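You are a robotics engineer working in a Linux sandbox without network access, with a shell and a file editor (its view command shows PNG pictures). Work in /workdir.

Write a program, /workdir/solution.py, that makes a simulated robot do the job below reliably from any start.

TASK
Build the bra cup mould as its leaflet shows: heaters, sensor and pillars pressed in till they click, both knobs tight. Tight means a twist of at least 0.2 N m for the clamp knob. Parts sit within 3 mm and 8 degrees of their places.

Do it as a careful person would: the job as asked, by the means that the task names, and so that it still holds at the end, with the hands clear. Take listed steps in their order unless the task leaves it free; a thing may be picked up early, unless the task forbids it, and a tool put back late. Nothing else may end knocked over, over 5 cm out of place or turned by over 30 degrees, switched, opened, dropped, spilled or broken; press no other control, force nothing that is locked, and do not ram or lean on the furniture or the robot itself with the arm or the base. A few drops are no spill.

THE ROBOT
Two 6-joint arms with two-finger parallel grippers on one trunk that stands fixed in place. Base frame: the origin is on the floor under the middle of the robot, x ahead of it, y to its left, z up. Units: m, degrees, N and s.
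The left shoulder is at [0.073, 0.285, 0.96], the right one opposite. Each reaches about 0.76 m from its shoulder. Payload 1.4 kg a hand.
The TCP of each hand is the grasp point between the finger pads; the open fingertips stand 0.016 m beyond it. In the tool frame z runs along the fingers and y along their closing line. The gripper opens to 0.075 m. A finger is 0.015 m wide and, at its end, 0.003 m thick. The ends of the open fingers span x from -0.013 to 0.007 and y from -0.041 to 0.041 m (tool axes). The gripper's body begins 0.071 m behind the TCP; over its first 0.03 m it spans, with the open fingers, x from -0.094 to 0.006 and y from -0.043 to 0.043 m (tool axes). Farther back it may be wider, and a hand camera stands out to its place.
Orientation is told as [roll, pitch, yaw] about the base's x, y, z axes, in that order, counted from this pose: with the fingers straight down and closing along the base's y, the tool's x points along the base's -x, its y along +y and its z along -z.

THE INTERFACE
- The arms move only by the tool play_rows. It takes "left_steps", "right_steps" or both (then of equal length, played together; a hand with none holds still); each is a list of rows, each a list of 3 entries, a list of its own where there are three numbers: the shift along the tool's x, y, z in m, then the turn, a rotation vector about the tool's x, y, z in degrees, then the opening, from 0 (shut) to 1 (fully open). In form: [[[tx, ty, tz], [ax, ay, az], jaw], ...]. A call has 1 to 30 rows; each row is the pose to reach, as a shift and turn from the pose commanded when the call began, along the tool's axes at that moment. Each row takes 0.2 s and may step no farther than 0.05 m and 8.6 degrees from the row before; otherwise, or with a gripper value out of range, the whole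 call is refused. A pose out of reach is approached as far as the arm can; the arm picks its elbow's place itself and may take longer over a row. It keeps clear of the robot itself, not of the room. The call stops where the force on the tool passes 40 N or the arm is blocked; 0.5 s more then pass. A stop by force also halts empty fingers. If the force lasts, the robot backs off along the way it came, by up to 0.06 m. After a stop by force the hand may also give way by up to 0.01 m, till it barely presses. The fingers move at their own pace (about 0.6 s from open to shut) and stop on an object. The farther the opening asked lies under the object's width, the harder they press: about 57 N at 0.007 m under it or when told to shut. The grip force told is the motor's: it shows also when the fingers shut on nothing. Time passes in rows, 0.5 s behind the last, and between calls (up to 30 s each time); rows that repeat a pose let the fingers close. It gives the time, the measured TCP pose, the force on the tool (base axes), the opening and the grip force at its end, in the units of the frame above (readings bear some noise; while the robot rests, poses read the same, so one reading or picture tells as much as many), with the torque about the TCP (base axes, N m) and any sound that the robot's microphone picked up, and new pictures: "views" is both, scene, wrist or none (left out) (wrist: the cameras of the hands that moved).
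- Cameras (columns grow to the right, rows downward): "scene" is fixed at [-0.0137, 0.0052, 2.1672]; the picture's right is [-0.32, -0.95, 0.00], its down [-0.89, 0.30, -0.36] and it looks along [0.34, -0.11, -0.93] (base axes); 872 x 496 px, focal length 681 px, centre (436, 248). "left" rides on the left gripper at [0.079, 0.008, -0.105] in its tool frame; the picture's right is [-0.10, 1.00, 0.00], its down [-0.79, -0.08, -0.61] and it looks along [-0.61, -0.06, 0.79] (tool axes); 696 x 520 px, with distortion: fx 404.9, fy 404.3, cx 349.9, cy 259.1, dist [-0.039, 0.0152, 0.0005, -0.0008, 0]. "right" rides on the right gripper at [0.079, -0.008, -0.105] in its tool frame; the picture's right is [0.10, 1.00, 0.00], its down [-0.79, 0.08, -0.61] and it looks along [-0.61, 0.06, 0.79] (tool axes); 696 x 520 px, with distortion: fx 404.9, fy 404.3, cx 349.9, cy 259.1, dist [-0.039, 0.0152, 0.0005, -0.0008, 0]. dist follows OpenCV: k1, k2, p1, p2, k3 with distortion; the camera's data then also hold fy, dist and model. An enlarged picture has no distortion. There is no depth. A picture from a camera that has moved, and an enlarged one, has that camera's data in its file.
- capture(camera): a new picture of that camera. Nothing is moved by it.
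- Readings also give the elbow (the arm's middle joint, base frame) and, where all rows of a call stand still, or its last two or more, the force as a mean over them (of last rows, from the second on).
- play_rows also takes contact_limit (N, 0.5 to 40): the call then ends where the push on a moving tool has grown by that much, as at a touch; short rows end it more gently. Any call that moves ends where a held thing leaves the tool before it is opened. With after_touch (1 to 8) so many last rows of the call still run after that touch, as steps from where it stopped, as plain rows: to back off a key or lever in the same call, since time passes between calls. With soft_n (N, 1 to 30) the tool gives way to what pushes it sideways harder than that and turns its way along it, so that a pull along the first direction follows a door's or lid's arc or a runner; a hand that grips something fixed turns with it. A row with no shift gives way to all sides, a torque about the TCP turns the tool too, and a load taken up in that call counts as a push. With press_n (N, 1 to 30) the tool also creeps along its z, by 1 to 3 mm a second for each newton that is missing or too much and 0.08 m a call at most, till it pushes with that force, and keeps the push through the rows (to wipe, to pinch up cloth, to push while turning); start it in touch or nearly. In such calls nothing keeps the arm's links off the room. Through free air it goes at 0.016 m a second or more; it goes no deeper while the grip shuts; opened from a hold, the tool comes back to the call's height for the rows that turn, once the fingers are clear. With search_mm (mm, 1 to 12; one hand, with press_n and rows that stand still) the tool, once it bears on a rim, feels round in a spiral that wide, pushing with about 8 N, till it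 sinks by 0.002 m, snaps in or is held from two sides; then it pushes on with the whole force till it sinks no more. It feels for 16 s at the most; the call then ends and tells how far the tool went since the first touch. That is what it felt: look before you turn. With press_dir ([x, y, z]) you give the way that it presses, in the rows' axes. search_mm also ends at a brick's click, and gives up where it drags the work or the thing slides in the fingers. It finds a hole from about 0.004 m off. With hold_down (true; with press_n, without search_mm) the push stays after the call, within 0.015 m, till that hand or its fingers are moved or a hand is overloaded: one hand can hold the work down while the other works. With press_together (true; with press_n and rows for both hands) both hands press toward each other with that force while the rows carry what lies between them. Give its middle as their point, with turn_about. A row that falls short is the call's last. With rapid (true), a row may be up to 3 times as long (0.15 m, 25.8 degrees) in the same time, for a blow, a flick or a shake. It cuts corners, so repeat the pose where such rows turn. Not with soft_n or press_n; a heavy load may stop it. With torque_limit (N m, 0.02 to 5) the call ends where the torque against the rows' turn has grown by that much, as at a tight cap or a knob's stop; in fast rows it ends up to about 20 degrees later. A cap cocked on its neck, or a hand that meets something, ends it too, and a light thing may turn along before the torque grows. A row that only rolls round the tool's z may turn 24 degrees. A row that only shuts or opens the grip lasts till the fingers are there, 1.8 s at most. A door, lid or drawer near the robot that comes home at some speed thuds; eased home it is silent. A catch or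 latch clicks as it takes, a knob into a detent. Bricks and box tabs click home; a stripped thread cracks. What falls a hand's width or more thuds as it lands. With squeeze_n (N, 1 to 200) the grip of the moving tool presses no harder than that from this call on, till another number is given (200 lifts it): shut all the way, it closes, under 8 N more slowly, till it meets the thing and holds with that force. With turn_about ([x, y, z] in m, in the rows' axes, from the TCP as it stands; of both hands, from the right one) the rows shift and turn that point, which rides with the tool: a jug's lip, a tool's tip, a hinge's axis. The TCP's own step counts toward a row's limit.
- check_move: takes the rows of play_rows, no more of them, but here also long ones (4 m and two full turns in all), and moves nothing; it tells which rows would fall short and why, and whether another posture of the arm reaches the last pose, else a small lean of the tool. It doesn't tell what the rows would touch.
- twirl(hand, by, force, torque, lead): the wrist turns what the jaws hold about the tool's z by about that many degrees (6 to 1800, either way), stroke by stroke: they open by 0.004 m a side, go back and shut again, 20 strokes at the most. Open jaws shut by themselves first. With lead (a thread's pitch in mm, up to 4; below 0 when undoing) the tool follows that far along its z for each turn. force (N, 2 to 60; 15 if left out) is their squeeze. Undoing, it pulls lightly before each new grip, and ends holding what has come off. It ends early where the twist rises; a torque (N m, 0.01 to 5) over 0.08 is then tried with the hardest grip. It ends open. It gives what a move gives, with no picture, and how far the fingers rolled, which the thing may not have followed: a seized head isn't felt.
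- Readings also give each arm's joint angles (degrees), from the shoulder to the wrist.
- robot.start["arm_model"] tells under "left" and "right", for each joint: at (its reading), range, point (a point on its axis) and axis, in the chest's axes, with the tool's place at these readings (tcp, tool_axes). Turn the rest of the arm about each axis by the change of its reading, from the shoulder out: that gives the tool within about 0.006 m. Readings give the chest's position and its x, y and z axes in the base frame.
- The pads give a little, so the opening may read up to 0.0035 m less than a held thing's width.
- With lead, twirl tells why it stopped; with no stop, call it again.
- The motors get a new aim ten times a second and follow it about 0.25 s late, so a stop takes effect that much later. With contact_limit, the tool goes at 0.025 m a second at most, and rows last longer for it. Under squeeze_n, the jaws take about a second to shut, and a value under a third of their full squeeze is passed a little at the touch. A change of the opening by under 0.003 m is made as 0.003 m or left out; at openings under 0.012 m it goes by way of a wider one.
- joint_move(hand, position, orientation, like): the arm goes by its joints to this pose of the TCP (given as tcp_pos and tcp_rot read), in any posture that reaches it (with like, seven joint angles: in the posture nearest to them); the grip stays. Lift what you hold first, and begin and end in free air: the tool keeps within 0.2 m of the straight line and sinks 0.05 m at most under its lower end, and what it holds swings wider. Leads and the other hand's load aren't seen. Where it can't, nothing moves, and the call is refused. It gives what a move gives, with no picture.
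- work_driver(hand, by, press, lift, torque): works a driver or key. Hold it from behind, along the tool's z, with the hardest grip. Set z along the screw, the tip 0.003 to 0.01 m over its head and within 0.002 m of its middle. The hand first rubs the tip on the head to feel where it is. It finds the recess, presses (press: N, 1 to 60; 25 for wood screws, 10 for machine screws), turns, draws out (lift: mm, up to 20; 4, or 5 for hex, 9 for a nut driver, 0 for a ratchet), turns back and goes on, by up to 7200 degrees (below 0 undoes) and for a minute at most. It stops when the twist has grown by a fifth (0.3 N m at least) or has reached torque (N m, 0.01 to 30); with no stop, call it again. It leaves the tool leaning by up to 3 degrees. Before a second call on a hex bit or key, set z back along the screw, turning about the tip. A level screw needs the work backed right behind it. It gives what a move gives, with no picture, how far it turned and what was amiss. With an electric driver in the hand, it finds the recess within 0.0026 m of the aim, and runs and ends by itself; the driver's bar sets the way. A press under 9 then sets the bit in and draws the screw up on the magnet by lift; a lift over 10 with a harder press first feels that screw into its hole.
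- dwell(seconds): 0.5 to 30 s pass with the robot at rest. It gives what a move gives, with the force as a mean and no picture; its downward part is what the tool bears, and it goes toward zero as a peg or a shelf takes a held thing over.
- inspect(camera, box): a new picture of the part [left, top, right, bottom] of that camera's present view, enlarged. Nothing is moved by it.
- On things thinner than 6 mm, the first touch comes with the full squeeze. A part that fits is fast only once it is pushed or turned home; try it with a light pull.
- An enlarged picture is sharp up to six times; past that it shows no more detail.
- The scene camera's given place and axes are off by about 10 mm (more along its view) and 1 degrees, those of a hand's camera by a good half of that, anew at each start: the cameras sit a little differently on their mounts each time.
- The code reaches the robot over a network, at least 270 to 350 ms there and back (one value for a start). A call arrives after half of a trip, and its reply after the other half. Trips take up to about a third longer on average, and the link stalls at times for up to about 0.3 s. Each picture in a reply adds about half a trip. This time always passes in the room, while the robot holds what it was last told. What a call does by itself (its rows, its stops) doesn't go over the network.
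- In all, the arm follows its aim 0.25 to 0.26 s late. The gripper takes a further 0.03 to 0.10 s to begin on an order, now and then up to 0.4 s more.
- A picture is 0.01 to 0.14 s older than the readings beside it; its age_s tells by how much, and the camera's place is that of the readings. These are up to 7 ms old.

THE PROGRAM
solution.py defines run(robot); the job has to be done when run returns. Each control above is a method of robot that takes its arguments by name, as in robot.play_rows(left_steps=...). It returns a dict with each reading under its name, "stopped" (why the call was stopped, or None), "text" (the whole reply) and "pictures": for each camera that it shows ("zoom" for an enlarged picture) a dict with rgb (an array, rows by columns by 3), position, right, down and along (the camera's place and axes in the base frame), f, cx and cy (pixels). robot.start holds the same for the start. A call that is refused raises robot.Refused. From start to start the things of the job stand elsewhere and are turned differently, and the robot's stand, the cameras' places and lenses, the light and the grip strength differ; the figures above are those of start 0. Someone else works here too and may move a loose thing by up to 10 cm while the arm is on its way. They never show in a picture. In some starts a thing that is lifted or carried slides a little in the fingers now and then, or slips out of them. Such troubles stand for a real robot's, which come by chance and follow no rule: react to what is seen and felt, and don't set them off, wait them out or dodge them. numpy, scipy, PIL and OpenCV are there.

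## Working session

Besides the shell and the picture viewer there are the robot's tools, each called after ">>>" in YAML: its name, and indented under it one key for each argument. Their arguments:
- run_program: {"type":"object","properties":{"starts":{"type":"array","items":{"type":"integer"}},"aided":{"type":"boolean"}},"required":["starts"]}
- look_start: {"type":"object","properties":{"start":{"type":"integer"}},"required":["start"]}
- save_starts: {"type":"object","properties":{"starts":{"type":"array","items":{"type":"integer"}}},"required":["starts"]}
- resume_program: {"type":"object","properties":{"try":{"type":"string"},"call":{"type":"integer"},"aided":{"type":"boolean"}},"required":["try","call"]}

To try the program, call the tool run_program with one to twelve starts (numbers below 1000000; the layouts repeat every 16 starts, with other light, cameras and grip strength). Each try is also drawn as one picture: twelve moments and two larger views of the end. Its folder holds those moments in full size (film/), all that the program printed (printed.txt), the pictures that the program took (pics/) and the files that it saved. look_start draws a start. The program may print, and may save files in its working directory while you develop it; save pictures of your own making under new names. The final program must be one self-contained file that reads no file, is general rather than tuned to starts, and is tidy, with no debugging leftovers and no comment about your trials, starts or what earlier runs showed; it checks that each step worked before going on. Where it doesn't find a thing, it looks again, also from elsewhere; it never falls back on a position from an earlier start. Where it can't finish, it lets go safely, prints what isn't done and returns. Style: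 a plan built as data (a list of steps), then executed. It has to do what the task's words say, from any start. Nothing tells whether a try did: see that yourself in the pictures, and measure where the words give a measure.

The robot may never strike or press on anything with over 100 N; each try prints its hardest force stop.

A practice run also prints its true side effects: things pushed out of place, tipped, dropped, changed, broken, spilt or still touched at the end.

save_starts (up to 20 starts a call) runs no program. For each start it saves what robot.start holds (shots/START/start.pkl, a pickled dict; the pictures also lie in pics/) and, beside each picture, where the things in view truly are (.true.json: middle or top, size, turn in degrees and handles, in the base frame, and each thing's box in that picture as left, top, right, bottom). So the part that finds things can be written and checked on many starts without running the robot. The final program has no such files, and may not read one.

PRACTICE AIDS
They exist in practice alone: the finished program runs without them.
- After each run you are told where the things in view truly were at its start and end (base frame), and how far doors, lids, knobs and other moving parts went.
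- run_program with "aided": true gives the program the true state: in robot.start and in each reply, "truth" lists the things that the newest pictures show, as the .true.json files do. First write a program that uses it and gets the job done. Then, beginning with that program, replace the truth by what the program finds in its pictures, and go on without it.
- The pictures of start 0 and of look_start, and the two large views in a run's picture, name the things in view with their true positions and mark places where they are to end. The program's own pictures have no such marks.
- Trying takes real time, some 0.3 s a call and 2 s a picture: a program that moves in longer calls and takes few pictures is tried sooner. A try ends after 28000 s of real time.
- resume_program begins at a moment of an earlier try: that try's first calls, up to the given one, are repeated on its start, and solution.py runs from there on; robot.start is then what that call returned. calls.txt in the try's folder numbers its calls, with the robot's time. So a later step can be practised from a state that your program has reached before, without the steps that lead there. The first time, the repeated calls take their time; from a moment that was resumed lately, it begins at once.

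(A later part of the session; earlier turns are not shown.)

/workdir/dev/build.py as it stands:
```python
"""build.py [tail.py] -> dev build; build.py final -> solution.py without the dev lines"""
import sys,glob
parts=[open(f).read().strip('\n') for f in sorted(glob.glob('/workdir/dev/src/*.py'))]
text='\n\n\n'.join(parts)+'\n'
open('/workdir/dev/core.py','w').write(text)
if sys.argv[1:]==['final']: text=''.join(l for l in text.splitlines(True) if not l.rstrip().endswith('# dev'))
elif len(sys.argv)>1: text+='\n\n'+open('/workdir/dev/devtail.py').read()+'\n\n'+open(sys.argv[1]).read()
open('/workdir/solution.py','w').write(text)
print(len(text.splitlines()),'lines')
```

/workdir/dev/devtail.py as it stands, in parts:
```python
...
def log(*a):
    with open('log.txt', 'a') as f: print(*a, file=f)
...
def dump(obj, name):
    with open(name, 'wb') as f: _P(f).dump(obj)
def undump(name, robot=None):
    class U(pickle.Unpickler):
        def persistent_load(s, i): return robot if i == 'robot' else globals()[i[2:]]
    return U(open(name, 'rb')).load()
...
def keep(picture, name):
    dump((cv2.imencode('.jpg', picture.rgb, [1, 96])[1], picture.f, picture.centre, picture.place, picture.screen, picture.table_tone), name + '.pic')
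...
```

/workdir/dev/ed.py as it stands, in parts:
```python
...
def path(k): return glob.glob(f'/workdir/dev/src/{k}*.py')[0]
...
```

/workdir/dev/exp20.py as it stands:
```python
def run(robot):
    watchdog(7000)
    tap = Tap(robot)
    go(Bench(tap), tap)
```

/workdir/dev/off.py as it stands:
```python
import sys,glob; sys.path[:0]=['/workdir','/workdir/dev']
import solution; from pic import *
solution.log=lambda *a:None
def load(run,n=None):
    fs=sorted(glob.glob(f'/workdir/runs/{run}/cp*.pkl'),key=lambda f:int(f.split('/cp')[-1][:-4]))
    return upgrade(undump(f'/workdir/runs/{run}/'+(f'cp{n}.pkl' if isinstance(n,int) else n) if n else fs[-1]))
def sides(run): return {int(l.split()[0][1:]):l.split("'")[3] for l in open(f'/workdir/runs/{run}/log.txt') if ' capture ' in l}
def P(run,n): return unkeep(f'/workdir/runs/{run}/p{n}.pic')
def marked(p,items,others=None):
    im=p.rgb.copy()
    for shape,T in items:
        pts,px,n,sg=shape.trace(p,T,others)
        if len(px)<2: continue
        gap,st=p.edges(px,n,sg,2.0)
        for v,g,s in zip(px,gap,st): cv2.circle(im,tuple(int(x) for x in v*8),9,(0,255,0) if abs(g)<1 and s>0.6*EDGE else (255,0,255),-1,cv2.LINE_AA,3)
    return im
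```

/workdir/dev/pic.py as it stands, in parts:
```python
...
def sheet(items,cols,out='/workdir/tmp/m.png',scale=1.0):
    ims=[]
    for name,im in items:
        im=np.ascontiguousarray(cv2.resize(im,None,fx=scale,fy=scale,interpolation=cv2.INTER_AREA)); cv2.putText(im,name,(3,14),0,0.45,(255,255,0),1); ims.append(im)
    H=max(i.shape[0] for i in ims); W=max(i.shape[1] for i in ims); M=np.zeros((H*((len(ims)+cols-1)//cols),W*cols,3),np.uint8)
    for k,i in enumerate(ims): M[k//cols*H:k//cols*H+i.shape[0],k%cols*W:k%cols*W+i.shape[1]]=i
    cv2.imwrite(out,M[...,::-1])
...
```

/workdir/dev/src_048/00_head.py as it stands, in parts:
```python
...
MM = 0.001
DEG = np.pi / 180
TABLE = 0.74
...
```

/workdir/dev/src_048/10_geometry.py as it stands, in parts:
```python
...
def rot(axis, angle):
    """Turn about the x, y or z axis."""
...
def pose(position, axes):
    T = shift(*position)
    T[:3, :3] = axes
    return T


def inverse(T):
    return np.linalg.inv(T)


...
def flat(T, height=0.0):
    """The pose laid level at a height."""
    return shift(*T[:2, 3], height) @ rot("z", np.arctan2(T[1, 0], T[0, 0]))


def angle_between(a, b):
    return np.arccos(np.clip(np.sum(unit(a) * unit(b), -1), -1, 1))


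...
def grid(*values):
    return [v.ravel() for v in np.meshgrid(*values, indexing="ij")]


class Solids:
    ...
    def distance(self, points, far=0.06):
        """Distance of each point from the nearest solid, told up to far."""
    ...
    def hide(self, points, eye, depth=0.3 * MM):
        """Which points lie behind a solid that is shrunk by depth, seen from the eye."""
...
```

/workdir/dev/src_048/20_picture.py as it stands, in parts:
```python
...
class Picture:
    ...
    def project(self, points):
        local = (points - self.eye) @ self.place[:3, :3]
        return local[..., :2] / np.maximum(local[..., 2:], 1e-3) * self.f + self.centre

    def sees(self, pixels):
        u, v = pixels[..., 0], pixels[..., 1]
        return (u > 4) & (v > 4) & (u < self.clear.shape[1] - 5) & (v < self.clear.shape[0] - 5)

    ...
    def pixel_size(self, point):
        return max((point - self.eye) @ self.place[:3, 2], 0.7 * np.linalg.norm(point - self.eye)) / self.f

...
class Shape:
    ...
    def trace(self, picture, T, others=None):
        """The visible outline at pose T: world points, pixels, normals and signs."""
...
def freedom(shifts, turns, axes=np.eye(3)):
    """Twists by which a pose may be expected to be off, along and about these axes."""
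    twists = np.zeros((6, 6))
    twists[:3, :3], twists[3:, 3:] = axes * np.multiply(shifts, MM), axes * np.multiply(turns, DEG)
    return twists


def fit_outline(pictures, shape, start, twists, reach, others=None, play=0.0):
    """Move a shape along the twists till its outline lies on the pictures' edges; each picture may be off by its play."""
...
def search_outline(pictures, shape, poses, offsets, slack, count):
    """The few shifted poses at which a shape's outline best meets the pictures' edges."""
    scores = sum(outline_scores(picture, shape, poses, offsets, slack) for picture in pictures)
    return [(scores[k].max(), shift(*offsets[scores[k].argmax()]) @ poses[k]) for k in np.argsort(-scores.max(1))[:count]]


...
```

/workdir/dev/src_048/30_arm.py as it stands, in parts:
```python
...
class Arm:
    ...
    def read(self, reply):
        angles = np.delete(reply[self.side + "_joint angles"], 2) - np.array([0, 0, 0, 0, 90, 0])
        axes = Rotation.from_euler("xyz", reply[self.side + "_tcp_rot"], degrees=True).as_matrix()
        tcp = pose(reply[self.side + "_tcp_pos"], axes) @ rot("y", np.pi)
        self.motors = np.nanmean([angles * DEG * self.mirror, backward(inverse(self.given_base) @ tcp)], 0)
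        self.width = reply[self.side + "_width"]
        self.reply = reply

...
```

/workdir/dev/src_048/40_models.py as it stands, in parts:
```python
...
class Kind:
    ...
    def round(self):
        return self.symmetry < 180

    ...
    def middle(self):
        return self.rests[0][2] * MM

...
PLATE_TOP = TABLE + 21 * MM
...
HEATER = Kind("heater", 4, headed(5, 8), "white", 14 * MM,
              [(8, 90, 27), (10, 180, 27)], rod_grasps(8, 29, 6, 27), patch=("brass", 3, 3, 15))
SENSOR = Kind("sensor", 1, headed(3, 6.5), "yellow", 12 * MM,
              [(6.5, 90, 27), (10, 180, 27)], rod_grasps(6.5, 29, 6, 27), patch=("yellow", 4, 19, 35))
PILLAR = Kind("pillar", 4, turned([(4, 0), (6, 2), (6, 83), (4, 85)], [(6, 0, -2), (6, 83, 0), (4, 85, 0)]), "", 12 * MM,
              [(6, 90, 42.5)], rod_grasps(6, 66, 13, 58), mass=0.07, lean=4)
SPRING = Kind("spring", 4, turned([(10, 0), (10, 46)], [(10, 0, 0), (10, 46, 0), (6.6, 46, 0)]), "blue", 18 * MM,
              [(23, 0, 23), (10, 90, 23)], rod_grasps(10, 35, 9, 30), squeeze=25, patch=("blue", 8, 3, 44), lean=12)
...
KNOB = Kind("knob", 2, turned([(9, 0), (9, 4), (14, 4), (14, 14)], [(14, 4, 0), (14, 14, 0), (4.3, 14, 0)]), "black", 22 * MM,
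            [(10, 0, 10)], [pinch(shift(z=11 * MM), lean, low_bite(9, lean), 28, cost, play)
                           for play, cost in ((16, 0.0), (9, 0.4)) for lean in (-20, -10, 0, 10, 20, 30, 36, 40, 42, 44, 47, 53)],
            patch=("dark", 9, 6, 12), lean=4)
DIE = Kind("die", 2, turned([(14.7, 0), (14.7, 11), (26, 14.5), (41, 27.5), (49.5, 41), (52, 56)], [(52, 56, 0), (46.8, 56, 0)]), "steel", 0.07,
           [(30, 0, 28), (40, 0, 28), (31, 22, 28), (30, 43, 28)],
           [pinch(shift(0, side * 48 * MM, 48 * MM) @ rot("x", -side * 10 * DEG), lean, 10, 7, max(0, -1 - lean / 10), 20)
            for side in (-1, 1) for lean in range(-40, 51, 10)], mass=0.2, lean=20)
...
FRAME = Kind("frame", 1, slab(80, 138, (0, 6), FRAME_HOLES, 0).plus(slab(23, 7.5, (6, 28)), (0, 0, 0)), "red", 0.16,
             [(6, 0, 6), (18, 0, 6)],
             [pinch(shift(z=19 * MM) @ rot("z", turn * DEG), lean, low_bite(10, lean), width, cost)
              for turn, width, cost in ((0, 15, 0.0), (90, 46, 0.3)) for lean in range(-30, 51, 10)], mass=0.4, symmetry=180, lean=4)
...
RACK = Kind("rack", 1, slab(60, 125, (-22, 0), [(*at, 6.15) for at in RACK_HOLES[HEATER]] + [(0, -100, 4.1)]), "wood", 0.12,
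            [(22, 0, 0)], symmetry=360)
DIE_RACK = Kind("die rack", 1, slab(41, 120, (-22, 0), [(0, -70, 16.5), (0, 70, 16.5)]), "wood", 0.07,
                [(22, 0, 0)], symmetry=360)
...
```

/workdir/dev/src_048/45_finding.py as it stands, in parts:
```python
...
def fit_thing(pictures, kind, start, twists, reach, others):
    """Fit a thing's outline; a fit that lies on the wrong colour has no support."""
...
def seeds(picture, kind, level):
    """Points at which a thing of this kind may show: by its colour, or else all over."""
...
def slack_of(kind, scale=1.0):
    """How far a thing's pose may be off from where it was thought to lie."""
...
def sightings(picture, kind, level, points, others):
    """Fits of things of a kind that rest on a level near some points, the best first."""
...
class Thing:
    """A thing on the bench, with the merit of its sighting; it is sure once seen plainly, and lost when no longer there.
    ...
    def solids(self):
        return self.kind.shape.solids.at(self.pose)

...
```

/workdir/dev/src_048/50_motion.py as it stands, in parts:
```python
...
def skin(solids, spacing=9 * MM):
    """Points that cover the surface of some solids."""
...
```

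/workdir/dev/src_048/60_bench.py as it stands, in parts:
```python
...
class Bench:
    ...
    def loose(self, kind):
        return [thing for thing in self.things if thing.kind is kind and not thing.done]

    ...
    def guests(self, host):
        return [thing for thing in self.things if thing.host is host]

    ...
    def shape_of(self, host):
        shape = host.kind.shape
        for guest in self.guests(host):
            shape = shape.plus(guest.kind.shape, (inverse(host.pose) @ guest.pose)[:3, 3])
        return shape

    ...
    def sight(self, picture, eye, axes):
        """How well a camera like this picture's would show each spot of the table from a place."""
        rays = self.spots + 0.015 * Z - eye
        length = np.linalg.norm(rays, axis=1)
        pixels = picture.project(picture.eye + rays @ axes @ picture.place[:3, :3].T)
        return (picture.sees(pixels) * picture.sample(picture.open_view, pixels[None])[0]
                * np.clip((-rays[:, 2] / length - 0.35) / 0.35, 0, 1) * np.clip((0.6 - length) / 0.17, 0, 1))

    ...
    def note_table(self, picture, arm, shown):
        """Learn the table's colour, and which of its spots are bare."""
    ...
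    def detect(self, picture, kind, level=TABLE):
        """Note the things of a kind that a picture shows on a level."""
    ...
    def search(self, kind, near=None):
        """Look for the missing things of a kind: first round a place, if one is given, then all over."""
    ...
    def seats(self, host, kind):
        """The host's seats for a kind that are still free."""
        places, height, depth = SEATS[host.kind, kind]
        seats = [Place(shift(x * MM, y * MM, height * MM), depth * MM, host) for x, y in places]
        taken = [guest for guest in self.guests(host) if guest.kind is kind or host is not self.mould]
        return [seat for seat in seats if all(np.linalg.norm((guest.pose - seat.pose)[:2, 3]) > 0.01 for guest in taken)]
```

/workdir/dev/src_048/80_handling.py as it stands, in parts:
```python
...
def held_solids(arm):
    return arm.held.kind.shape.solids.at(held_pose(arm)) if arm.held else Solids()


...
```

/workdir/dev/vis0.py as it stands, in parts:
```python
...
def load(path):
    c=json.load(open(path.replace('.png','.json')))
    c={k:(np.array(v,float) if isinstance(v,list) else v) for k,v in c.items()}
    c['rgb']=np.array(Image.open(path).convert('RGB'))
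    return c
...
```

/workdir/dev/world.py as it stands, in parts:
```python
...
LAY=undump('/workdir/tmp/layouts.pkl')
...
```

```bash
cd /workdir; grep -v "^   #" runs/048_start25/log.txt | grep -n "sift\|survey\|stray\|TROUBLE\|recheck spring\|plan spring" | cut -c1-260 | head -60
```

```text
22:sift rack 2.9 True [ 641. -478.  761.]
23:sift frame 3.2 True [641. 125. 758.]
24:sift die 3.53 True [475.  88. 778.]
25:sift die 2.15 True [414. 240. 771.]
27:sift die rack 1.32 True [483. 157. 759.]
28:sift spring 2.11 True [ 418. -661.  763.]
29:sift spring 1.9 True [ 428. -324.  763.]
30:sift spring 1.76 True [ 449. -504.  763.]
31:sift spring 1.59 True [ 765. -445.  750.]
32:sift knob 2.48 True [ 443. -394.  750.]
33:sift knob 2.17 True [ 381. -506.  750.]
35:sift sensor 1.06 True [ 516. -487.  746.]
36:sift heater 2.16 True [ 433. -594.  748.]
37:sift heater 1.58 True [ 521. -567.  748.]
38:sift heater 1.58 True [ 727. -381.  748.]
40:sift heater 1.11 True [ 462. -465.  748.]
41:survey 17 [('plate', 0.0, array([ 594., -188.,  761.])), ('rack', np.float64(2.9), array([ 641., -478.,  761.])), ('pillar', 0.0, array([ 674., -377.,  786.])), ('pillar', 0.0, array([ 675., -427.,  786.])), ('pillar', 0.0, array([ 676., -477.,  786.])), ('
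44:stray heater [ 727. -381.  748.]
74:stray spring [ 765. -445.  750.]
75:TROUBLE 163 fetch the parts that lie out of the way : no grasp takes a spring to its place @ fetch_strays>move_aside>move>make_room
76:stray spring [ 765. -445.  750.]
77:plan spring 7.4 6 0r36:1.1 54r36:0.5
103:TROUBLE 165 fetch the parts that lie out of the way : the rack can not be shifted out of the way @ fetch_strays>move_aside>move>make_room>shift_rack
104:stray spring [ 765. -445.  750.]
105:TROUBLE 167 fetch the parts that lie out of the way : no grasp takes a spring to its place @ fetch_strays>move_aside>move>make_room
106:stray spring [ 765. -445.  750.]
107:TROUBLE 169 fetch the parts that lie out of the way : no grasp takes a spring to its place @ fetch_strays>move_aside>move>make_room
108:stray spring [ 765. -445.  750.]
109:TROUBLE 171 fetch the parts that lie out of the way : no grasp takes a spring to its place @ fetch_strays>move_aside>move>make_room
110:stray spring [ 765. -445.  750.]
111:TROUBLE 173 fetch the parts that lie out of the way : no grasp takes a spring to its place @ fetch_strays>move_aside>move>make_room
112:stray spring [ 765. -445.  750.]
113:TROUBLE 175 fetch the parts that lie out of the way : no grasp takes a spring to its place @ fetch_strays>move_aside>move>make_room
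114:stray spring [ 765. -445.  750.]
115:TROUBLE 177 fetch the parts that lie out of the way : no grasp takes a spring to its place @ fetch_strays>move_aside>move>make_room
123:TROUBLE 183 fit heater 1 of 4 : the heater is not where it was @ fit_part>move>carry>approach
125:sift heater 1.34 True [ 488. -635.  748.]
281:TROUBLE 443 fit pillar 1 of 4 : the pillar is not home @ fit_part
306:TROUBLE 481 fit pillar 1 of 4 : the pillar is not home @ fit_part
415:plan spring 6.4 12 0r6:0.5 1r6:3.4
416:plan spring 6.4 14 0r6:0.5 1r6:3.4
417:plan spring 6.4 12 0r6:0.5 1r6:3.4
418:recheck spring 1.0 1.0 42 1.0 [ 0.6 -1.   0.3 -0.1  0.1  0. ]
419:recheck spring 0.6 0.59 51 0.82 [-0.3  0.   0.9 -0.2  0.1  2.2]
434:plan spring 4.1 2 0r5:0.3 1r5:1.3
435:plan spring 4.1 2 0r5:0.3 1r5:1.3
436:recheck spring 1.0 1.0 42 1.0 [ 1.9 -1.  -0.1 -0.   0.1  0. ]
437:recheck spring 0.9 0.89 50 0.91 [-0.1 -0.1  0.1 -0.1  0.2 -1.9]
450:plan spring 3.3 6 0r1:0.0 1r1:0.8
451:recheck spring 1.0 1.0 18 1.0 [ 0.8 -0.7 -0.2 -0.2 -0.1  0. ]
452:recheck spring 1.0 1.0 19 1.0 [ 0.2 -0.5 -0.3 -0.4 -0.2 -0. ]
466:TROUBLE 688 fit spring 4 of 4 : no grasp takes a spring to its place @ fit_part>move>make_room
467:TROUBLE 690 fit spring 4 of 4 : no grasp takes a spring to its place @ fit_part>move>make_room
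468:TROUBLE 692 fit spring 4 of 4 : no grasp takes a spring to its place @ fit_part>move>make_room
469:TROUBLE 694 fit spring 4 of 4 : no grasp takes a spring to its place @ fit_part>move>make_room
470:plan spring 17.1 62 0r36:1.3 53r36:0.6 53r9:0.2 20r9:0.0 20r12:0.6 1r12:0.9
472:TROUBLE 696 fit spring 4 of 4 : the rack can not be shifted out of the way @ fit_part>move>make_room>shift_rack
473:TROUBLE 698 fit spring 4 of 4 : no grasp takes a spring to its place @ fit_part>move>make_room
474:TROUBLE 700 fit spring 4 of 4 : no grasp takes a spring to its place @ fit_part>move>make_room
475:TROUBLE 702 fit spring 4 of 4 : no grasp takes a spring to its place @ fit_part>move>make_room
```

```bash
cd /workdir; python3 dev/build.py dev/exp20.py; cat dev/x.sh; cat > tmp/s25.py <<'E'
import sys; sys.path[:0]=['/workdir/dev']
from world import *
run='048_start25'
L=open(f'/workdir/runs/{run}/log.txt').read().split('\n')
cps=[int(l.split()[1]) for l in L if l.startswith('CHECKPOINT')]; print(cps[:4])
B=load(run,cps[1]); sp=[t for t in B.things if t.kind is SPRING and t.middle[0]>.7][0]
print(sp.pose)
sd=sides(run); ims=[]
for n in sorted(sd):
    if not cps[0]<n<=cps[1]: continue
    try: p=P(run,n)
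    except Exception as e: continue
    px=p.project(np.array([.76,-.445,.76]))
    if p.sees(px):
        others=B.solids(B.loose(SPRING))
        pts=seeds(p,SPRING,TABLE); pts=pts[np.linalg.norm(pts[:,:2]-[.76,-.445],axis=1)<.06]
        fs=sightings(p,SPRING,TABLE,pts,others) if len(pts) else []
        print(n,round(np.linalg.norm(p.eye-sp.middle),2),round(p.pixel_size(sp.middle)/MM,2),[(round(f.merit,2),round(f.support,2),f.count,round(f.colour,2),'S' if f.pose[2,2]>.5 else 'L') for f in fs[:5]])
        u,v=px.astype(int); im=cv2.copyMakeBorder(p.rgb,100,100,100,100,0)[v+20:v+180,u+20:u+180]
        ims.append((n,cv2.resize(im,None,fx=1.6,fy=1.6)))
sheet(ims,5)
E
python3 tmp/s25.py
```

```text
2734 lines
#!/bin/bash
cd /workdir && cat dev/explib.py dev/exp$1.py > tmp/e.py && python3 dev/build.py tmp/e.py && python3 -m py_compile solution.py && echo built
[50, 110, 177, 238]
[[ 0.   -0.34  0.94  0.74]
 [ 0.    0.94  0.34 -0.45]
 [-1.    0.    0.    0.75]
 [ 0.    0.    0.    1.  ]]
55 0.6 1.44 [(np.float64(0.76), np.float64(0.55), 41, np.float64(0.95), 'L'), (np.float64(0.73), np.float64(0.52), 53, np.float64(1.0), 'L'), (np.float64(0.4), np.float64(0.38), 54, np.float64(0.89), 'S'), (np.float64(0.36), np.float64(0.36), 54, np.float64(0.8), 'L'), (np.float64(0.0), np.float64(0.0), 24, np.float64(0.27), 'L')]
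57 0.46 0.97 []
59 0.42 1.02 [(np.float64(1.8), np.float64(0.84), 43, np.float64(1.0), 'L'), (np.float64(1.68), np.float64(0.82), 40, np.float64(1.0), 'L'), (np.float64(1.32), np.float64(0.72), 44, np.float64(1.0), 'L')]
63 0.59 1.21 [(np.float64(1.25), np.float64(0.75), 26, np.float64(0.79), 'S'), (np.float64(0.9), np.float64(0.61), 35, np.float64(0.89), 'L'), (np.float64(0.7), np.float64(0.51), 51, np.float64(0.88), 'L'), (np.float64(0.66), np.float64(0.48), 63, np.float64(0.8), 'L'), (np.float64(0.56), np.float64(0.46), 51, np.float64(0.77), 'L')]
71 1.06 2.39 []
77 0.42 1.0 [(np.float64(0.88), np.float64(0.55), 75, np.float64(0.98), 'S'), (np.float64(0.51), np.float64(0.43), 63, np.float64(0.75), 'L'), (np.float64(0.15), np.float64(0.22), 74, np.float64(0.79), 'L')]
87 0.33 0.78 [(np.float64(0.0), np.float64(0.0), 50, np.float64(0.12), 'L')]
89 0.64 1.39 []Traceback (most recent call last):
  File "/workdir/tmp/s25.py", line 21, in <module>
    sheet(ims,5)
    ~~~~~^^^^^^^
  File "/workdir/dev/pic.py", line 6, in sheet
    im=np.ascontiguousarray(cv2.resize(im,None,fx=scale,fy=scale,interpolation=cv2.INTER_AREA)); cv2.putText(im,name,(3,14),0,0.45,(255,255,0),1); ims.append(im)
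                                                                                                 ~~~~~~~~~~~^^^^^^^^^^^^^^^^^^^^^^^^^^^^^^^^^^^^^
cv2.error: OpenCV(4.12.0) :-1: error: (-5:Bad argument) in function 'putText'
> Overload resolution failed:
>  - Can't convert object to 'str' for 'text'
>  - Can't convert object to 'str' for 'text'
```

```bash
cd /workdir; sed -i 's/ims.append((n,/ims.append((str(n),/' tmp/s25.py; python3 tmp/s25.py | tail -1 >/dev/null; cat dev/pic.py | head -20
```

```text
import sys; sys.path[:0]=['/workdir']
from solution import *
def sheet(items,cols,out='/workdir/tmp/m.png',scale=1.0):
    ims=[]
    for name,im in items:
        im=np.ascontiguousarray(cv2.resize(im,None,fx=scale,fy=scale,interpolation=cv2.INTER_AREA)); cv2.putText(im,name,(3,14),0,0.45,(255,255,0),1); ims.append(im)
    H=max(i.shape[0] for i in ims); W=max(i.shape[1] for i in ims); M=np.zeros((H*((len(ims)+cols-1)//cols),W*cols,3),np.uint8)
    for k,i in enumerate(ims): M[k//cols*H:k//cols*H+i.shape[0],k%cols*W:k%cols*W+i.shape[1]]=i
    cv2.imwrite(out,M[...,::-1])
if __name__=='__main__':
    sheet([(f.split('/')[-1],undump(f).rgb) for f in sys.argv[3:]],int(sys.argv[1]),scale=float(sys.argv[2]))
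```

View /workdir/tmp/m.png

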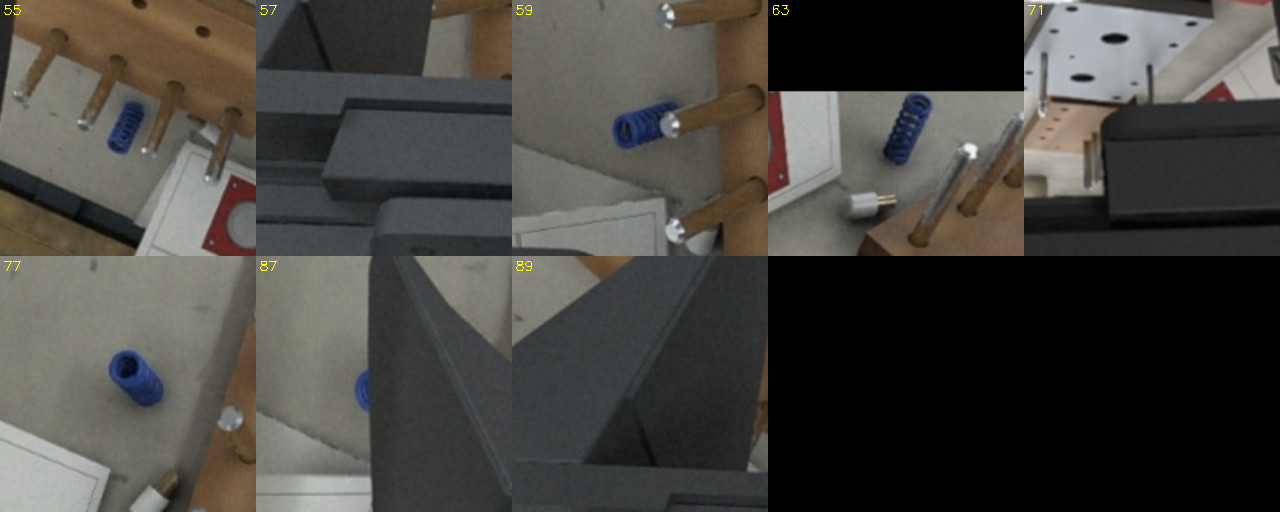

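```bash
cd /workdir; cat > dev/det5.py <<'E'
"""offline: single-view vs. all-view merits of candidates"""
import sys; sys.path[:0]=['/workdir/dev']
from world import *
def survey_pictures(run):
    L=open(f'/workdir/runs/{run}/log.txt').read().split('\n'); a=next(i for i,l in enumerate(L) if l.startswith('CHECKPOINT'))
    b=next(i for i,l in enumerate(L) if i>a and l.startswith(('survey','sift')))
    return int(L[a].split()[1]),[(int(l.split()[0][1:]),l.split("'")[3]) for l in L[a:b] if ' capture ' in l]
rows=[]
for run in sys.argv[2:]:
    n,ps=survey_pictures(run); B=load(run,n); s=int(run.split('start')[1]); pics=[]; t0=time.time()
    for k,side in ps:
        arm=B.arms[side=='left']; p=P(run,k); p.table_tone=arm.table_tone; pics.append(p)
        shown=B.sight(p,p.eye,p.place[:3,:3]); B.note_table(p,arm,(shown>0)&~B.solids().hide(B.spots+.01*Z,p.eye))
    W=B.mould.pose@inverse(flat(LAY[s%16]['plate'],PLATE_TOP)); truth=[Thing(k,W@T) for k,T in LAY[s%16]['things']]
    for kind in (RACK, FRAME, DIE, DIE_RACK, SPRING, KNOB, SENSOR, HEATER):
        cands=[]; real=B.note
        B.note=lambda thing,fit,others: cands.append((thing,fit,others,p)) if fit.support>.55 and fit.count>20 and np.mean(others.distance(np.r_[skin(thing.solids),[thing.middle]])<-3*MM)<.02 else None
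        for p in pics: B.detect(p,kind)
        del B.note
        tr=[t for t in truth if t.kind is kind]
        for thing,fit,others,p in cands:
            u=min(tr,key=lambda u:np.linalg.norm(u.middle-thing.middle),default=None)
            d=np.linalg.norm(u.middle-thing.middle) if u else 9
            ax=2 if kind.round else 0
            ang=angle_between(u.pose[:3,ax],thing.pose[:3,ax])/DEG if u else 0
            if kind in (SPRING,FRAME,DIE_RACK): ang=min(ang,180-ang)
            per=[]
            for q in pics:
                if q is not p and len(kind.shape.trace(q,thing.pose,others)[0])>15:
                    f=fit_thing([q],kind,thing.pose,.7*slack_of(kind),3*MM,others); per.append((f.support,f.count,f.colour,q.pixel_size(thing.middle)))
            rows.append((run,kind.name,d,ang,fit.merit,fit.support,fit.count,per,thing.middle))
        for t in tr:
            t.sure=True; B.things.append(t)
            if kind is RACK: B.things+=[Thing(PILLAR,q.pose,host=t,sure=True) for q in B.seats(t,PILLAR)]
    print(run,len(rows),f'{time.time()-t0:.0f}s',flush=True)
pickle.dump(rows,open(sys.argv[1],'wb'))
E
ls -d runs/047_* | wc -l
(timeout 560 python3 dev/det5.py tmp/c1.pkl 048_start25 048_start30 048_start31 048_start16 048_start17 047_start3 047_start6 > tmp/c1.txt 2>&1 &) ; timeout 560 python3 dev/det5.py tmp/c2.pkl 048_start18 048_start20 048_start21 048_start27 048_start28 047_start7 047_start8; cat tmp/c1.txt
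```

```text
8
048_start18 106 56s
048_start20 177 48s
048_start21 260 45s
048_start27 379 46s
048_start28 446 35s
047_start7 515 38s
047_start8 569 42s
048_start25 96 47s
048_start30 204 44s
048_start31 301 40s
048_start16 391 48s
048_start17 467 37s
047_start3 572 43s
047_start6 643 41s
```

```bash
cd /workdir; cat > tmp/an5.py <<'E'
import pickle,numpy as np,collections
rows=pickle.load(open('tmp/c1.pkl','rb'))+pickle.load(open('tmp/c2.pkl','rb'))
def joint(r):
    per=[(r[5],r[6])]+[(s,c) for s,c,col,px in r[7]]
    s=np.array([p[0] for p in per]); c=np.array([p[1] for p in per],float)
    return np.average(s,weights=c+1e-6)
for kind in ['rack','frame','die','die rack','spring','knob','sensor','heater']:
    R=[r for r in rows if r[1]==kind]
    good=[r for r in R if r[2]<.009 and r[3]<25]; bad=[r for r in R if r[2]>.012 or r[3]>40]
    print(kind,len(good),len(bad))
    for name,G in (('good',good),('bad',bad)):
        if G: print('   ',name,'merit',np.percentile([r[4] for r in G],[0,10,50,90,100]).round(2),'joint',np.percentile([joint(r) for r in G],[0,10,50,90,100]).round(2),'views',np.percentile([len(r[7]) for r in G],[0,50]))
    for r in sorted(bad,key=lambda r:-r[4])[:5]: print('      ',r[0],round(r[2]*1000),round(r[3]),'merit',round(r[4],2),r[6],'joint',round(joint(r),2),len(r[7]))
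E
python3 tmp/an5.py
```

```text
rack 122 27
    good merit [0.97 1.28 1.73 3.09 3.28] joint [0.24 0.63 0.72 0.88 0.9 ] views [5. 8.]
    bad merit [1.   1.08 1.29 1.9  2.16] joint [0.09 0.29 0.56 0.6  0.62] views [5. 8.]
       048_start25 1 180 merit 2.16 154 joint 0.55 7
       048_start30 91 90 merit 2.13 44 joint 0.23 8
       048_start17 6 176 merit 1.92 157 joint 0.59 6
       047_start7 3 179 merit 1.88 138 joint 0.58 8
       048_start21 3 180 merit 1.87 188 joint 0.62 5
frame 113 41
    good merit [1.22 1.84 2.7  3.43 3.71] joint [0.6  0.65 0.77 0.86 0.89] views [5. 8.]
    bad merit [1.05 1.45 2.92 3.34 3.51] joint [0.23 0.27 0.77 0.89 0.9 ] views [5. 7.]
       047_start3 7 90 merit 3.51 446 joint 0.89 7
       047_start3 7 90 merit 3.48 446 joint 0.9 7
       047_start3 7 90 merit 3.48 446 joint 0.89 7
       047_start3 9 89 merit 3.36 280 joint 0.9 7
       047_start3 9 89 merit 3.34 280 joint 0.89 7
die 143 128
    good merit [0.98 1.24 2.61 3.44 3.78] joint [0.41 0.5  0.75 0.9  0.95] views [1. 3.]
    bad merit [0.92 1.11 1.49 2.24 3.51] joint [0.18 0.32 0.43 0.54 0.97] views [0. 3.]
       048_start17 44 0 merit 3.51 159 joint 0.96 3
       048_start17 44 0 merit 3.51 159 joint 0.95 3
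       048_start17 34 80 merit 3.18 102 joint 0.78 3
       048_start17 35 67 merit 3.18 102 joint 0.44 3
       048_start17 35 67 merit 3.18 102 joint 0.46 3
die rack 95 15
    good merit [1.06 1.44 2.43 3.12 3.53] joint [0.47 0.52 0.74 0.81 0.86] views [2. 4.]
    bad merit [0.89 0.94 1.2  1.46 1.55] joint [0.16 0.16 0.23 0.46 0.48] views [3. 5.]
       048_start25 140 0 merit 1.55 92 joint 0.48 3
       048_start21 19 14 merit 1.49 109 joint 0.38 5
       048_start21 24 18 merit 1.42 108 joint 0.36 5
       048_start21 24 18 merit 1.42 108 joint 0.36 5
       048_start25 53 2 merit 1.28 37 joint 0.2 4
spring 133 56
    good merit [0.7  0.97 1.4  2.09 2.46] joint [0.24 0.53 0.64 0.75 0.89] views [1. 3.]
    bad merit [0.72 0.87 1.11 1.62 1.92] joint [0.08 0.15 0.27 0.43 0.67] views [1. 4.]
       048_start25 18 90 merit 1.92 42 joint 0.27 5
       048_start16 17 90 merit 1.76 55 joint 0.2 6
       047_start3 19 90 merit 1.74 55 joint 0.45 3
       048_start25 18 90 merit 1.72 39 joint 0.34 5
       047_start3 19 90 merit 1.68 63 joint 0.37 3
knob 72 0
    good merit [0.74 1.1  1.94 2.5  2.61] joint [0.54 0.64 0.8  0.88 0.95] views [1. 3.]
sensor 36 3
    good merit [0.8  0.89 1.07 1.37 1.62] joint [0.35 0.41 0.56 0.66 0.69] views [2.  2.5]
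    bad merit [0.85 0.85 0.86 0.9  0.91] joint [0.36 0.38 0.45 0.5  0.51] views [2. 3.]
       048_start18 1 178 merit 0.91 61 joint 0.36 2
       048_start16 3 175 merit 0.86 43 joint 0.45 4
       048_start31 3 174 merit 0.85 57 joint 0.51 3
heater 178 18
    good merit [0.8  0.99 1.42 2.08 2.61] joint [0.34 0.52 0.69 0.8  0.88] views [1. 3.]
    bad merit [0.74 0.89 1.17 1.85 2.31] joint [0.32 0.54 0.66 0.76 0.77] views [2. 4.]
       048_start27 1 90 merit 2.31 72 joint 0.77 3
       048_start27 2 89 merit 1.92 84 joint 0.77 3
       047_start3 8 178 merit 1.82 73 joint 0.64 4
       048_start27 2 90 merit 1.81 85 joint 0.76 3
       048_start27 1 88 merit 1.73 49 joint 0.75 3
```

```bash
cd /workdir; cat >> tmp/an5.py <<'E'
print('=====')
def total(r): return r[6]+sum(p[1] for p in r[7])
def scores(r):
    j=joint(r); return dict(single=r[4], mix=r[5]*j*r[6]**.25, j2=j*j*r[6]**.25, j2t=j*j*total(r)**.25)
cnt=dict(rack=1,frame=1,die=2,spring=4,knob=2,sensor=1,heater=4); cnt['die rack']=1
for mode in ('single','mix','j2','j2t'):
    out=[];lo=collections.defaultdict(list)
    for run in sorted({r[0] for r in rows}):
        for kind in cnt:
            R=sorted([r for r in rows if r[0]==run and r[1]==kind],key=lambda r:-scores(r)[mode]); keep=[]
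            for r in R:
                if all(np.linalg.norm(r[8]-k[8])>(.03 if cnt[kind]>1 and kind!='die' else .08 if kind=='die' else 9) for k in keep): keep.append(r)
            for r in keep[:cnt[kind]]:
                if r[2]>.012 or r[3]>40 and kind not in('frame','knob'): out.append(f'{run[4:]} {kind} {r[2]*1000:.0f}mm {r[3]:.0f}deg {scores(r)[mode]:.2f}')
                else: lo[kind].append(scores(r)[mode])
    print(mode,out); print('   ',{k:np.percentile(v,[0,25,50]).round(2).tolist() for k,v in lo.items()})
E
python3 tmp/an5.py | sed -n '/=====/,$p'
```

```text
=====
single ['start3 heater 8mm 178deg 1.82', 'start3 die rack 272mm 70deg 1.20', 'start7 spring 34mm 90deg 1.55', 'start8 die 2mm 59deg 3.01', 'start8 heater 14mm 89deg 1.14', 'start17 frame 41mm 86deg 3.20', 'start17 die 44mm 0deg 3.51', 'start17 die 34mm 80deg 3.18', 'start17 spring 24mm 0deg 1.54', 'start20 die rack 50mm 2deg 0.94', 'start21 spring 13mm 90deg 1.23', 'start25 spring 18mm 90deg 1.92', 'start25 die rack 140mm 0deg 1.55', 'start27 spring 46mm 90deg 1.60', 'start27 heater 1mm 90deg 2.31', 'start28 heater 9mm 87deg 1.21', 'start28 die rack 209mm 84deg 0.89', 'start30 heater 40mm 178deg 0.85', 'start31 spring 15mm 90deg 1.13']
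    {'rack': [1.36, 1.97, 2.44], 'frame': [2.23, 2.92, 3.22], 'die': [2.08, 2.74, 3.12], 'spring': [0.99, 1.56, 1.8], 'knob': [1.33, 1.98, 2.33], 'sensor': [1.05, 1.14, 1.25], 'heater': [1.01, 1.53, 1.75], 'die rack': [2.02, 2.68, 2.74]}
mix ['start3 heater 8mm 178deg 1.48', 'start3 die rack 272mm 70deg 0.37', 'start8 die 2mm 59deg 3.01', 'start8 heater 13mm 90deg 1.02', 'start17 frame 41mm 86deg 3.18', 'start17 die 44mm 0deg 3.38', 'start17 die 34mm 80deg 2.47', 'start17 spring 24mm 0deg 1.42', 'start20 die rack 50mm 2deg 0.24', 'start21 spring 13mm 90deg 1.22', 'start25 spring 18mm 90deg 0.70', 'start27 heater 1mm 90deg 1.99', 'start28 heater 9mm 87deg 1.20', 'start28 die rack 209mm 84deg 0.45', 'start30 heater 40mm 178deg 0.48']
    {'rack': [1.33, 1.84, 2.19], 'frame': [2.19, 2.71, 2.94], 'die': [1.91, 2.51, 2.86], 'spring': [0.96, 1.3, 1.52], 'knob': [1.25, 1.88, 2.05], 'sensor': [0.77, 0.98, 1.11], 'heater': [0.87, 1.35, 1.54], 'die rack': [1.09, 1.55, 2.27]}
j2 ['start3 heater 9mm 180deg 1.29', 'start3 die rack 272mm 70deg 0.11', 'start8 die 2mm 59deg 3.01', 'start8 heater 13mm 90deg 0.94', 'start17 frame 41mm 86deg 3.16', 'start17 die 44mm 0deg 3.25', 'start17 die 34mm 80deg 1.92', 'start17 spring 24mm 0deg 1.30', 'start20 die rack 50mm 2deg 0.06', 'start21 spring 13mm 90deg 1.24', 'start25 spring 18mm 90deg 0.29', 'start27 heater 2mm 89deg 1.81', 'start28 heater 11mm 89deg 1.26', 'start28 die rack 209mm 84deg 0.22', 'start30 heater 40mm 178deg 0.28']
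    {'rack': [1.4, 1.76, 2.08], 'frame': [2.3, 2.74, 2.83], 'die': [1.13, 2.24, 2.62], 'spring': [0.84, 1.13, 1.28], 'knob': [1.22, 1.78, 1.92], 'sensor': [0.6, 0.81, 1.0], 'heater': [0.68, 1.18, 1.47], 'die rack': [0.74, 1.2, 2.08]}
j2t ['start3 heater 9mm 180deg 1.82', 'start3 die rack 272mm 70deg 0.24', 'start8 die 2mm 59deg 3.01', 'start8 heater 13mm 90deg 1.22', 'start17 frame 41mm 86deg 4.40', 'start17 die 42mm 0deg 4.12', 'start17 die 34mm 80deg 2.82', 'start17 spring 24mm 0deg 1.56', 'start20 die rack 50mm 2deg 0.14', 'start21 spring 13mm 90deg 1.58', 'start25 spring 18mm 90deg 0.46', 'start27 heater 2mm 89deg 2.33', 'start28 heater 9mm 87deg 1.59', 'start28 die rack 209mm 84deg 0.40', 'start30 heater 40mm 178deg 0.40']
    {'rack': [2.04, 2.86, 3.01], 'frame': [3.16, 3.94, 4.1], 'die': [1.39, 2.95, 3.33], 'spring': [1.11, 1.53, 1.71], 'knob': [1.58, 2.16, 2.56], 'sensor': [0.76, 1.18, 1.34], 'heater': [0.86, 1.64, 1.89], 'die rack': [1.12, 1.64, 2.92]}
```

```bash
cd /workdir; cat > tmp/an6.py <<'E'
import sys; sys.path[:0]=['/workdir/dev']
from world import *
import glob,re
for run in sorted(glob.glob('/workdir/runs/048_*')):
    run=run.split('/')[-1]; out=[]
    for f in sorted(glob.glob(f'/workdir/runs/{run}/aim*.pkl'),key=lambda f:int(f.split('aim')[-1][:-4])):
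        n=int(f.split('aim')[-1][:-4]); B=undump(f); arm,place=B.aim; host=place.host
        if not host: continue
        try: p=P(run,n+1)
        except Exception: continue
        shape=B.shape_of(host); others=B.solids([host]+B.guests(host))+held_solids(arm)
        fit=fit_outline([p],shape,host.pose,freedom([3,3,1.5],[.2,.2,.8]),6*MM,others)
        offsets=np.stack(grid(*[np.arange(-20,21,2)*MM]*2,[-4*MM,0,4*MM]),1)
        g=search_outline([p],shape,host.pose[None]@rot('z',np.array([-1.5,0,1.5])*DEG),offsets,1.5*MM,3)
        w=max((fit_outline([p],shape,T,freedom([3,3,2],[.3,.3,.8]),3*MM,others) for _,T in g),key=lambda f:f.merit)
        d=np.linalg.norm((w.pose@place.local-fit.pose@place.local)[:3,3])/MM
        if fit.support<.5 or d>1.5 : out.append(f'{n}{arm.side[0]} {arm.held.kind.name[:3]} {fit.support:.2f}/{fit.count} > {w.support:.2f}/{w.count} d{d:.1f}')
    print(run,' | '.join(out))
E
timeout 560 python3 tmp/an6.py
```

```text
048_start16 542r spr 0.82/127 > 0.29/132 d21.8 | 626r fra 0.64/46 > 0.68/47 d2.0
048_start17 326r pil 1.00/6 > 0.19/165 d21.7 | 570l fra 0.00/0 > 0.00/0 d4.5
048_start18 321r pil 0.00/0 > 0.16/120 d28.7 | 574r spr 0.40/84 > 0.51/86 d13.1 | 596r spr 0.72/85 > 0.71/84 d2.6 | 619r spr 0.76/86 > 0.79/85 d2.6 | 739r fra 0.00/0 > 0.00/0 d2.0 | 770r kno 0.49/342 > 0.53/340 d1.2
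048_start20 379r pil 0.00/0 > 0.29/124 d29.3 | 492l die 0.50/486 > 0.54/488 d1.1 | 519l spr 0.38/548 > 0.37/550 d2.1 | 542r spr 0.53/733 > 0.53/732 d2.3 | 609l fra 0.75/45 > 0.65/50 d3.4 | 635r kno 0.47/395 > 0.49/391 d0.9
048_start21 126r hea 0.17/261 > 0.62/263 d11.7 | 438r spr 0.72/107 > 0.22/127 d31.0 | 449r spr 0.70/106 > 0.26/124 d30.3 | 470r spr 0.57/325 > 0.60/325 d1.6 | 554r fra 0.00/0 > 0.00/0 d4.9
048_start25 420r pil 0.18/68 > 0.26/209 d24.2 | 458r pil 0.00/0 > 0.15/113 d29.2 | 495r pil 0.00/0 > 0.09/252 d23.7 | 636r spr 0.64/89 > 0.49/68 d24.0 | 657r spr 0.74/95 > 0.71/94 d3.1
048_start27 344r pil 0.00/0 > 0.09/195 d29.6 | 535l spr 0.72/89 > 0.73/87 d2.3 | 545l spr 0.44/336 > 0.50/336 d2.2 | 556l spr 0.36/285 > 0.48/289 d2.9 | 568l spr 0.36/269 > 0.51/276 d3.4 | 680l fra 0.00/0 > 0.00/0 d4.0
048_start28 411r pil 1.00/65 > 0.96/64 d1.9 | 657l fra 0.00/0 > 0.00/0 d4.5
048_start30 400r hea 0.24/361 > 0.75/336 d9.6 | 410r hea 0.25/406 > 0.77/388 d8.6 | 421r hea 0.30/410 > 0.75/401 d9.1 | 433r hea 0.23/413 > 0.71/358 d9.6 | 467r hea 0.20/420 > 0.71/373 d10.3 | 477r hea 0.23/417 > 0.78/404 d9.8 | 488r hea 0.21/413 > 0.75/384 d10.4 | 500r hea 0.23/415 > 0.78/394 d9.4 | 550r hea 0.23/425 > 0.76/397 d9.0 | 560r hea 0.26/398 > 0.75/391 d9.2 | 571r hea 0.21/412 > 0.74/375 d10.2 | 583r hea 0.27/396 > 0.75/396 d8.9 | 613r hea 0.20/424 > 0.74/383 d10.0 | 623r hea 0.30/396 > 0.73/394 d8.9 | 634r hea 0.28/397 > 0.76/393 d8.9 | 646r hea 0.30/422 > 0.77/416 d9.3 | 677r hea 0.22/421 > 0.72/368 d11.7 | 687r hea 0.25/407 > 0.78/394 d9.9 | 698r hea 0.22/414 > 0.74/385 d9.4 | 710r hea 0.27/404 > 0.77/402 d8.9 | 743r hea 0.22/419 > 0.73/367 d9.6 | 753r hea 0.26/407 > 0.77/393 d9.4 | 764r hea 0.29/420 > 0.78/411 d9.1 | 776r hea 0.28/441 > 0.79/434 d9.8 | 824r hea 0.22/415 > 0.72/353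 d13.2 | 834r hea 0.28/394 > 0.77/391 d9.2 | 845r hea 0.28/395 > 0.74/391 d8.7 | 857r hea 0.23/428 > 0.75/392 d9.5 | 888r hea 0.23/392 > 0.72/359 d7.7 | 898r hea 0.31/415 > 0.76/376 d8.7 | 909r hea 0.24/389 > 0.74/389 d8.5 | 921r hea 0.28/375 > 0.69/353 d7.2 | 952r hea 0.19/406 > 0.72/351 d10.0 | 962r hea 0.30/421 > 0.77/414 d9.3 | 973r hea 0.32/405 > 0.77/404 d9.6 | 985r hea 0.22/430 > 0.75/383 d9.0 | 1017r hea 0.20/411 > 0.76/384 d8.8 | 1020r hea 0.23/441 > 0.82/441 d8.9 | 1030r hea 0.24/446 > 0.80/421 d9.5 | 1041r hea 0.23/423 > 0.81/401 d9.5 | 1053r hea 0.28/451 > 0.79/447 d9.0
048_start31 403r hea 0.46/381 > 0.51/385 d0.5
```

```bash
cd /workdir; cat > tmp/an7.py <<'E'
import glob,re,collections
C=collections.defaultdict(list)
for f in sorted(glob.glob('/workdir/runs/048_*/log.txt')):
    L=open(f).read().split('\n'); seq=[]; last=None
    for l in L:
        if l.startswith('   #') and 'play_rows' in l: last=l
        if l.startswith('seize'): tilt=l.split()[-1]
        if l.startswith('press '):
            p=re.search(r'p\[(.*?)\]',last).group(1); side=last.split()[3]; x,y,z=map(float,p.split(',')); r=((x-.06)**2+(y+(.3 if side=='r' else -.3))**2)**.5
            seq.append(l.split()[1]+('S' if 'snap' in l else '')+('b' if 'blocked' in l else 'f' if 'stopped' in l else '')); off=l[l.rindex('['):]
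        if l.startswith(('put ','pressed')) and seq:
            C[l.split()[0]+' '+l.split()[1]].append(f"{f.split('start')[1][:2]} r{r:.2f} {' '.join(seq)} {re.sub(' +',' ',off) if 'S' not in seq[-1] else ''}"); seq=[]
        elif l.startswith('pressed'): C['pressed '+l.split()[1]].append(f.split('start')[1][:2]+' notouch')
for k,v in C.items(): print(k,len(v)); print('   ',' | '.join(v))
E
python3 tmp/an7.py
```

```text
put heater 36
    16 r0.53 18 24 28S  | 16 r0.50 18 24S  | 16 r0.40 18 24 28S  | 16 r0.36 18 24 28S  | 17 r0.58 18S  | 17 r0.59 18 24S  | 17 r0.55 18 24 28S  | 17 r0.48 18S  | 18 r0.64 18S  | 18 r0.60 18 24S  | 18 r0.51 18 24S  | 18 r0.47 18 24S  | 20 r0.65 18 24Sb  | 20 r0.62 18 24S  | 20 r0.53 18 24 28S  | 20 r0.50 18 24S  | 21 r0.52 18 24 28S  | 21 r0.49 18 24S  | 21 r0.40 18 24S  | 21 r0.36 18 24 28 [-0.4 0.9 -2. ] | 25 r0.62 18 24b 28Sb  | 25 r0.59 18 24S  | 25 r0.49 18 24S  | 25 r0.47 18 24S  | 27 r0.54 18 24S  | 27 r0.55 18S  | 27 r0.43 18 24 28S  | 27 r0.44 18 24S  | 28 r0.56 18 24S  | 28 r0.52 18 24 28S  | 28 r0.45 18 24 28S  | 28 r0.39 18 24 28S  | 30 r0.64 18 24 28b [-4.6 -0.3 -8.5] | 31 r0.50 18 24S  | 31 r0.51 18 24 28 [-0.6 2.3 -2.6] | 31 r0.38 18 24S 
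put sensor 8
    16 r0.41 18 24 28S  | 17 r0.55 18S  | 18 r0.52 18 24 28 [ 0.6 0.7 -0.7] | 20 r0.56 18 24 28b [-2.3 0.9 -1.9] | 21 r0.41 18 24 28S  | 25 r0.51 18 24 28S  | 27 r0.50 18 24 28S  | 28 r0.55 18S 
put pillar 27
    16 r0.54 18 24S  | 16 r0.49 18 24S  | 16 r0.44 18 24 28S  | 16 r0.37 18 24S  | 17 r0.68 18 24b 28b [-4.1 -2.6 -5.4] | 17 r0.61 18 24 28S  | 17 r0.58 18 24S  | 17 r0.46 18S  | 18 r0.66 18 24b 28b [-4.2 3. -4.2] | 18 r0.67 18 24b 28Sb  | 18 r0.59 18 24S  | 18 r0.55 18 24 28S  | 18 r0.47 18 24 28 [ 0.7 -2.8 0.2] | 20 r0.70 18 24Sb  | 20 r0.61 18S  | 20 r0.61 18 24 28Sb  | 20 r0.49 18S  | 21 r0.55 18 24S  | 25 r0.63 18 24 28b [-0.5 -1.5 -3.7] | 25 r0.64 18 24b 28b [-1.2 -0.8 -3.1] | 25 r0.64 18 24 28b [-1.8 -0.3 -2.9] | 25 r0.59 18 24S  | 27 r0.65 18 24b 28b [-1.3 -4.3 -3.9] | 27 r0.57 18 24 28b [-2.8 1.1 -1.9] | 28 r0.60 18S  | 28 r0.50 18S  | 28 r0.38 18 24 28S 
pressed pillar 11
    17 r0.56 16 24 30Sb  | 18 r0.61 16 24f [-47.2 30.4 -88.8] | 18 r0.63 16 [-29.2 14.7 -59.2] | 18 r0.60 16 24b 30b [-43.6 -25. -68.4] | 18 r0.63 16 [-24.3 18.1 -56.4] | 18 r0.47 16 24 30S  | 25 r0.59 16 24b 30 [-34.2 -17.7 -53.7] | 25 r0.58 16 24b 30f [-48.9 -20.7 -62.4] | 25 r0.58 16 24 30Sf  | 27 r0.51 16 24 30 36Sb  | 27 r0.40 16 24 30S 
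pressed sensor 2
    18 r0.53 16 24S  | 20 r0.57 16 24 30b 36Sb 
pressed heater 3
    21 r0.37 16 24 30S  | 30 r0.66 16 24 30b 36b [ 4.9 -1.6 -12. ] | 30 r0.66 16 24 30b 36Sb 
```

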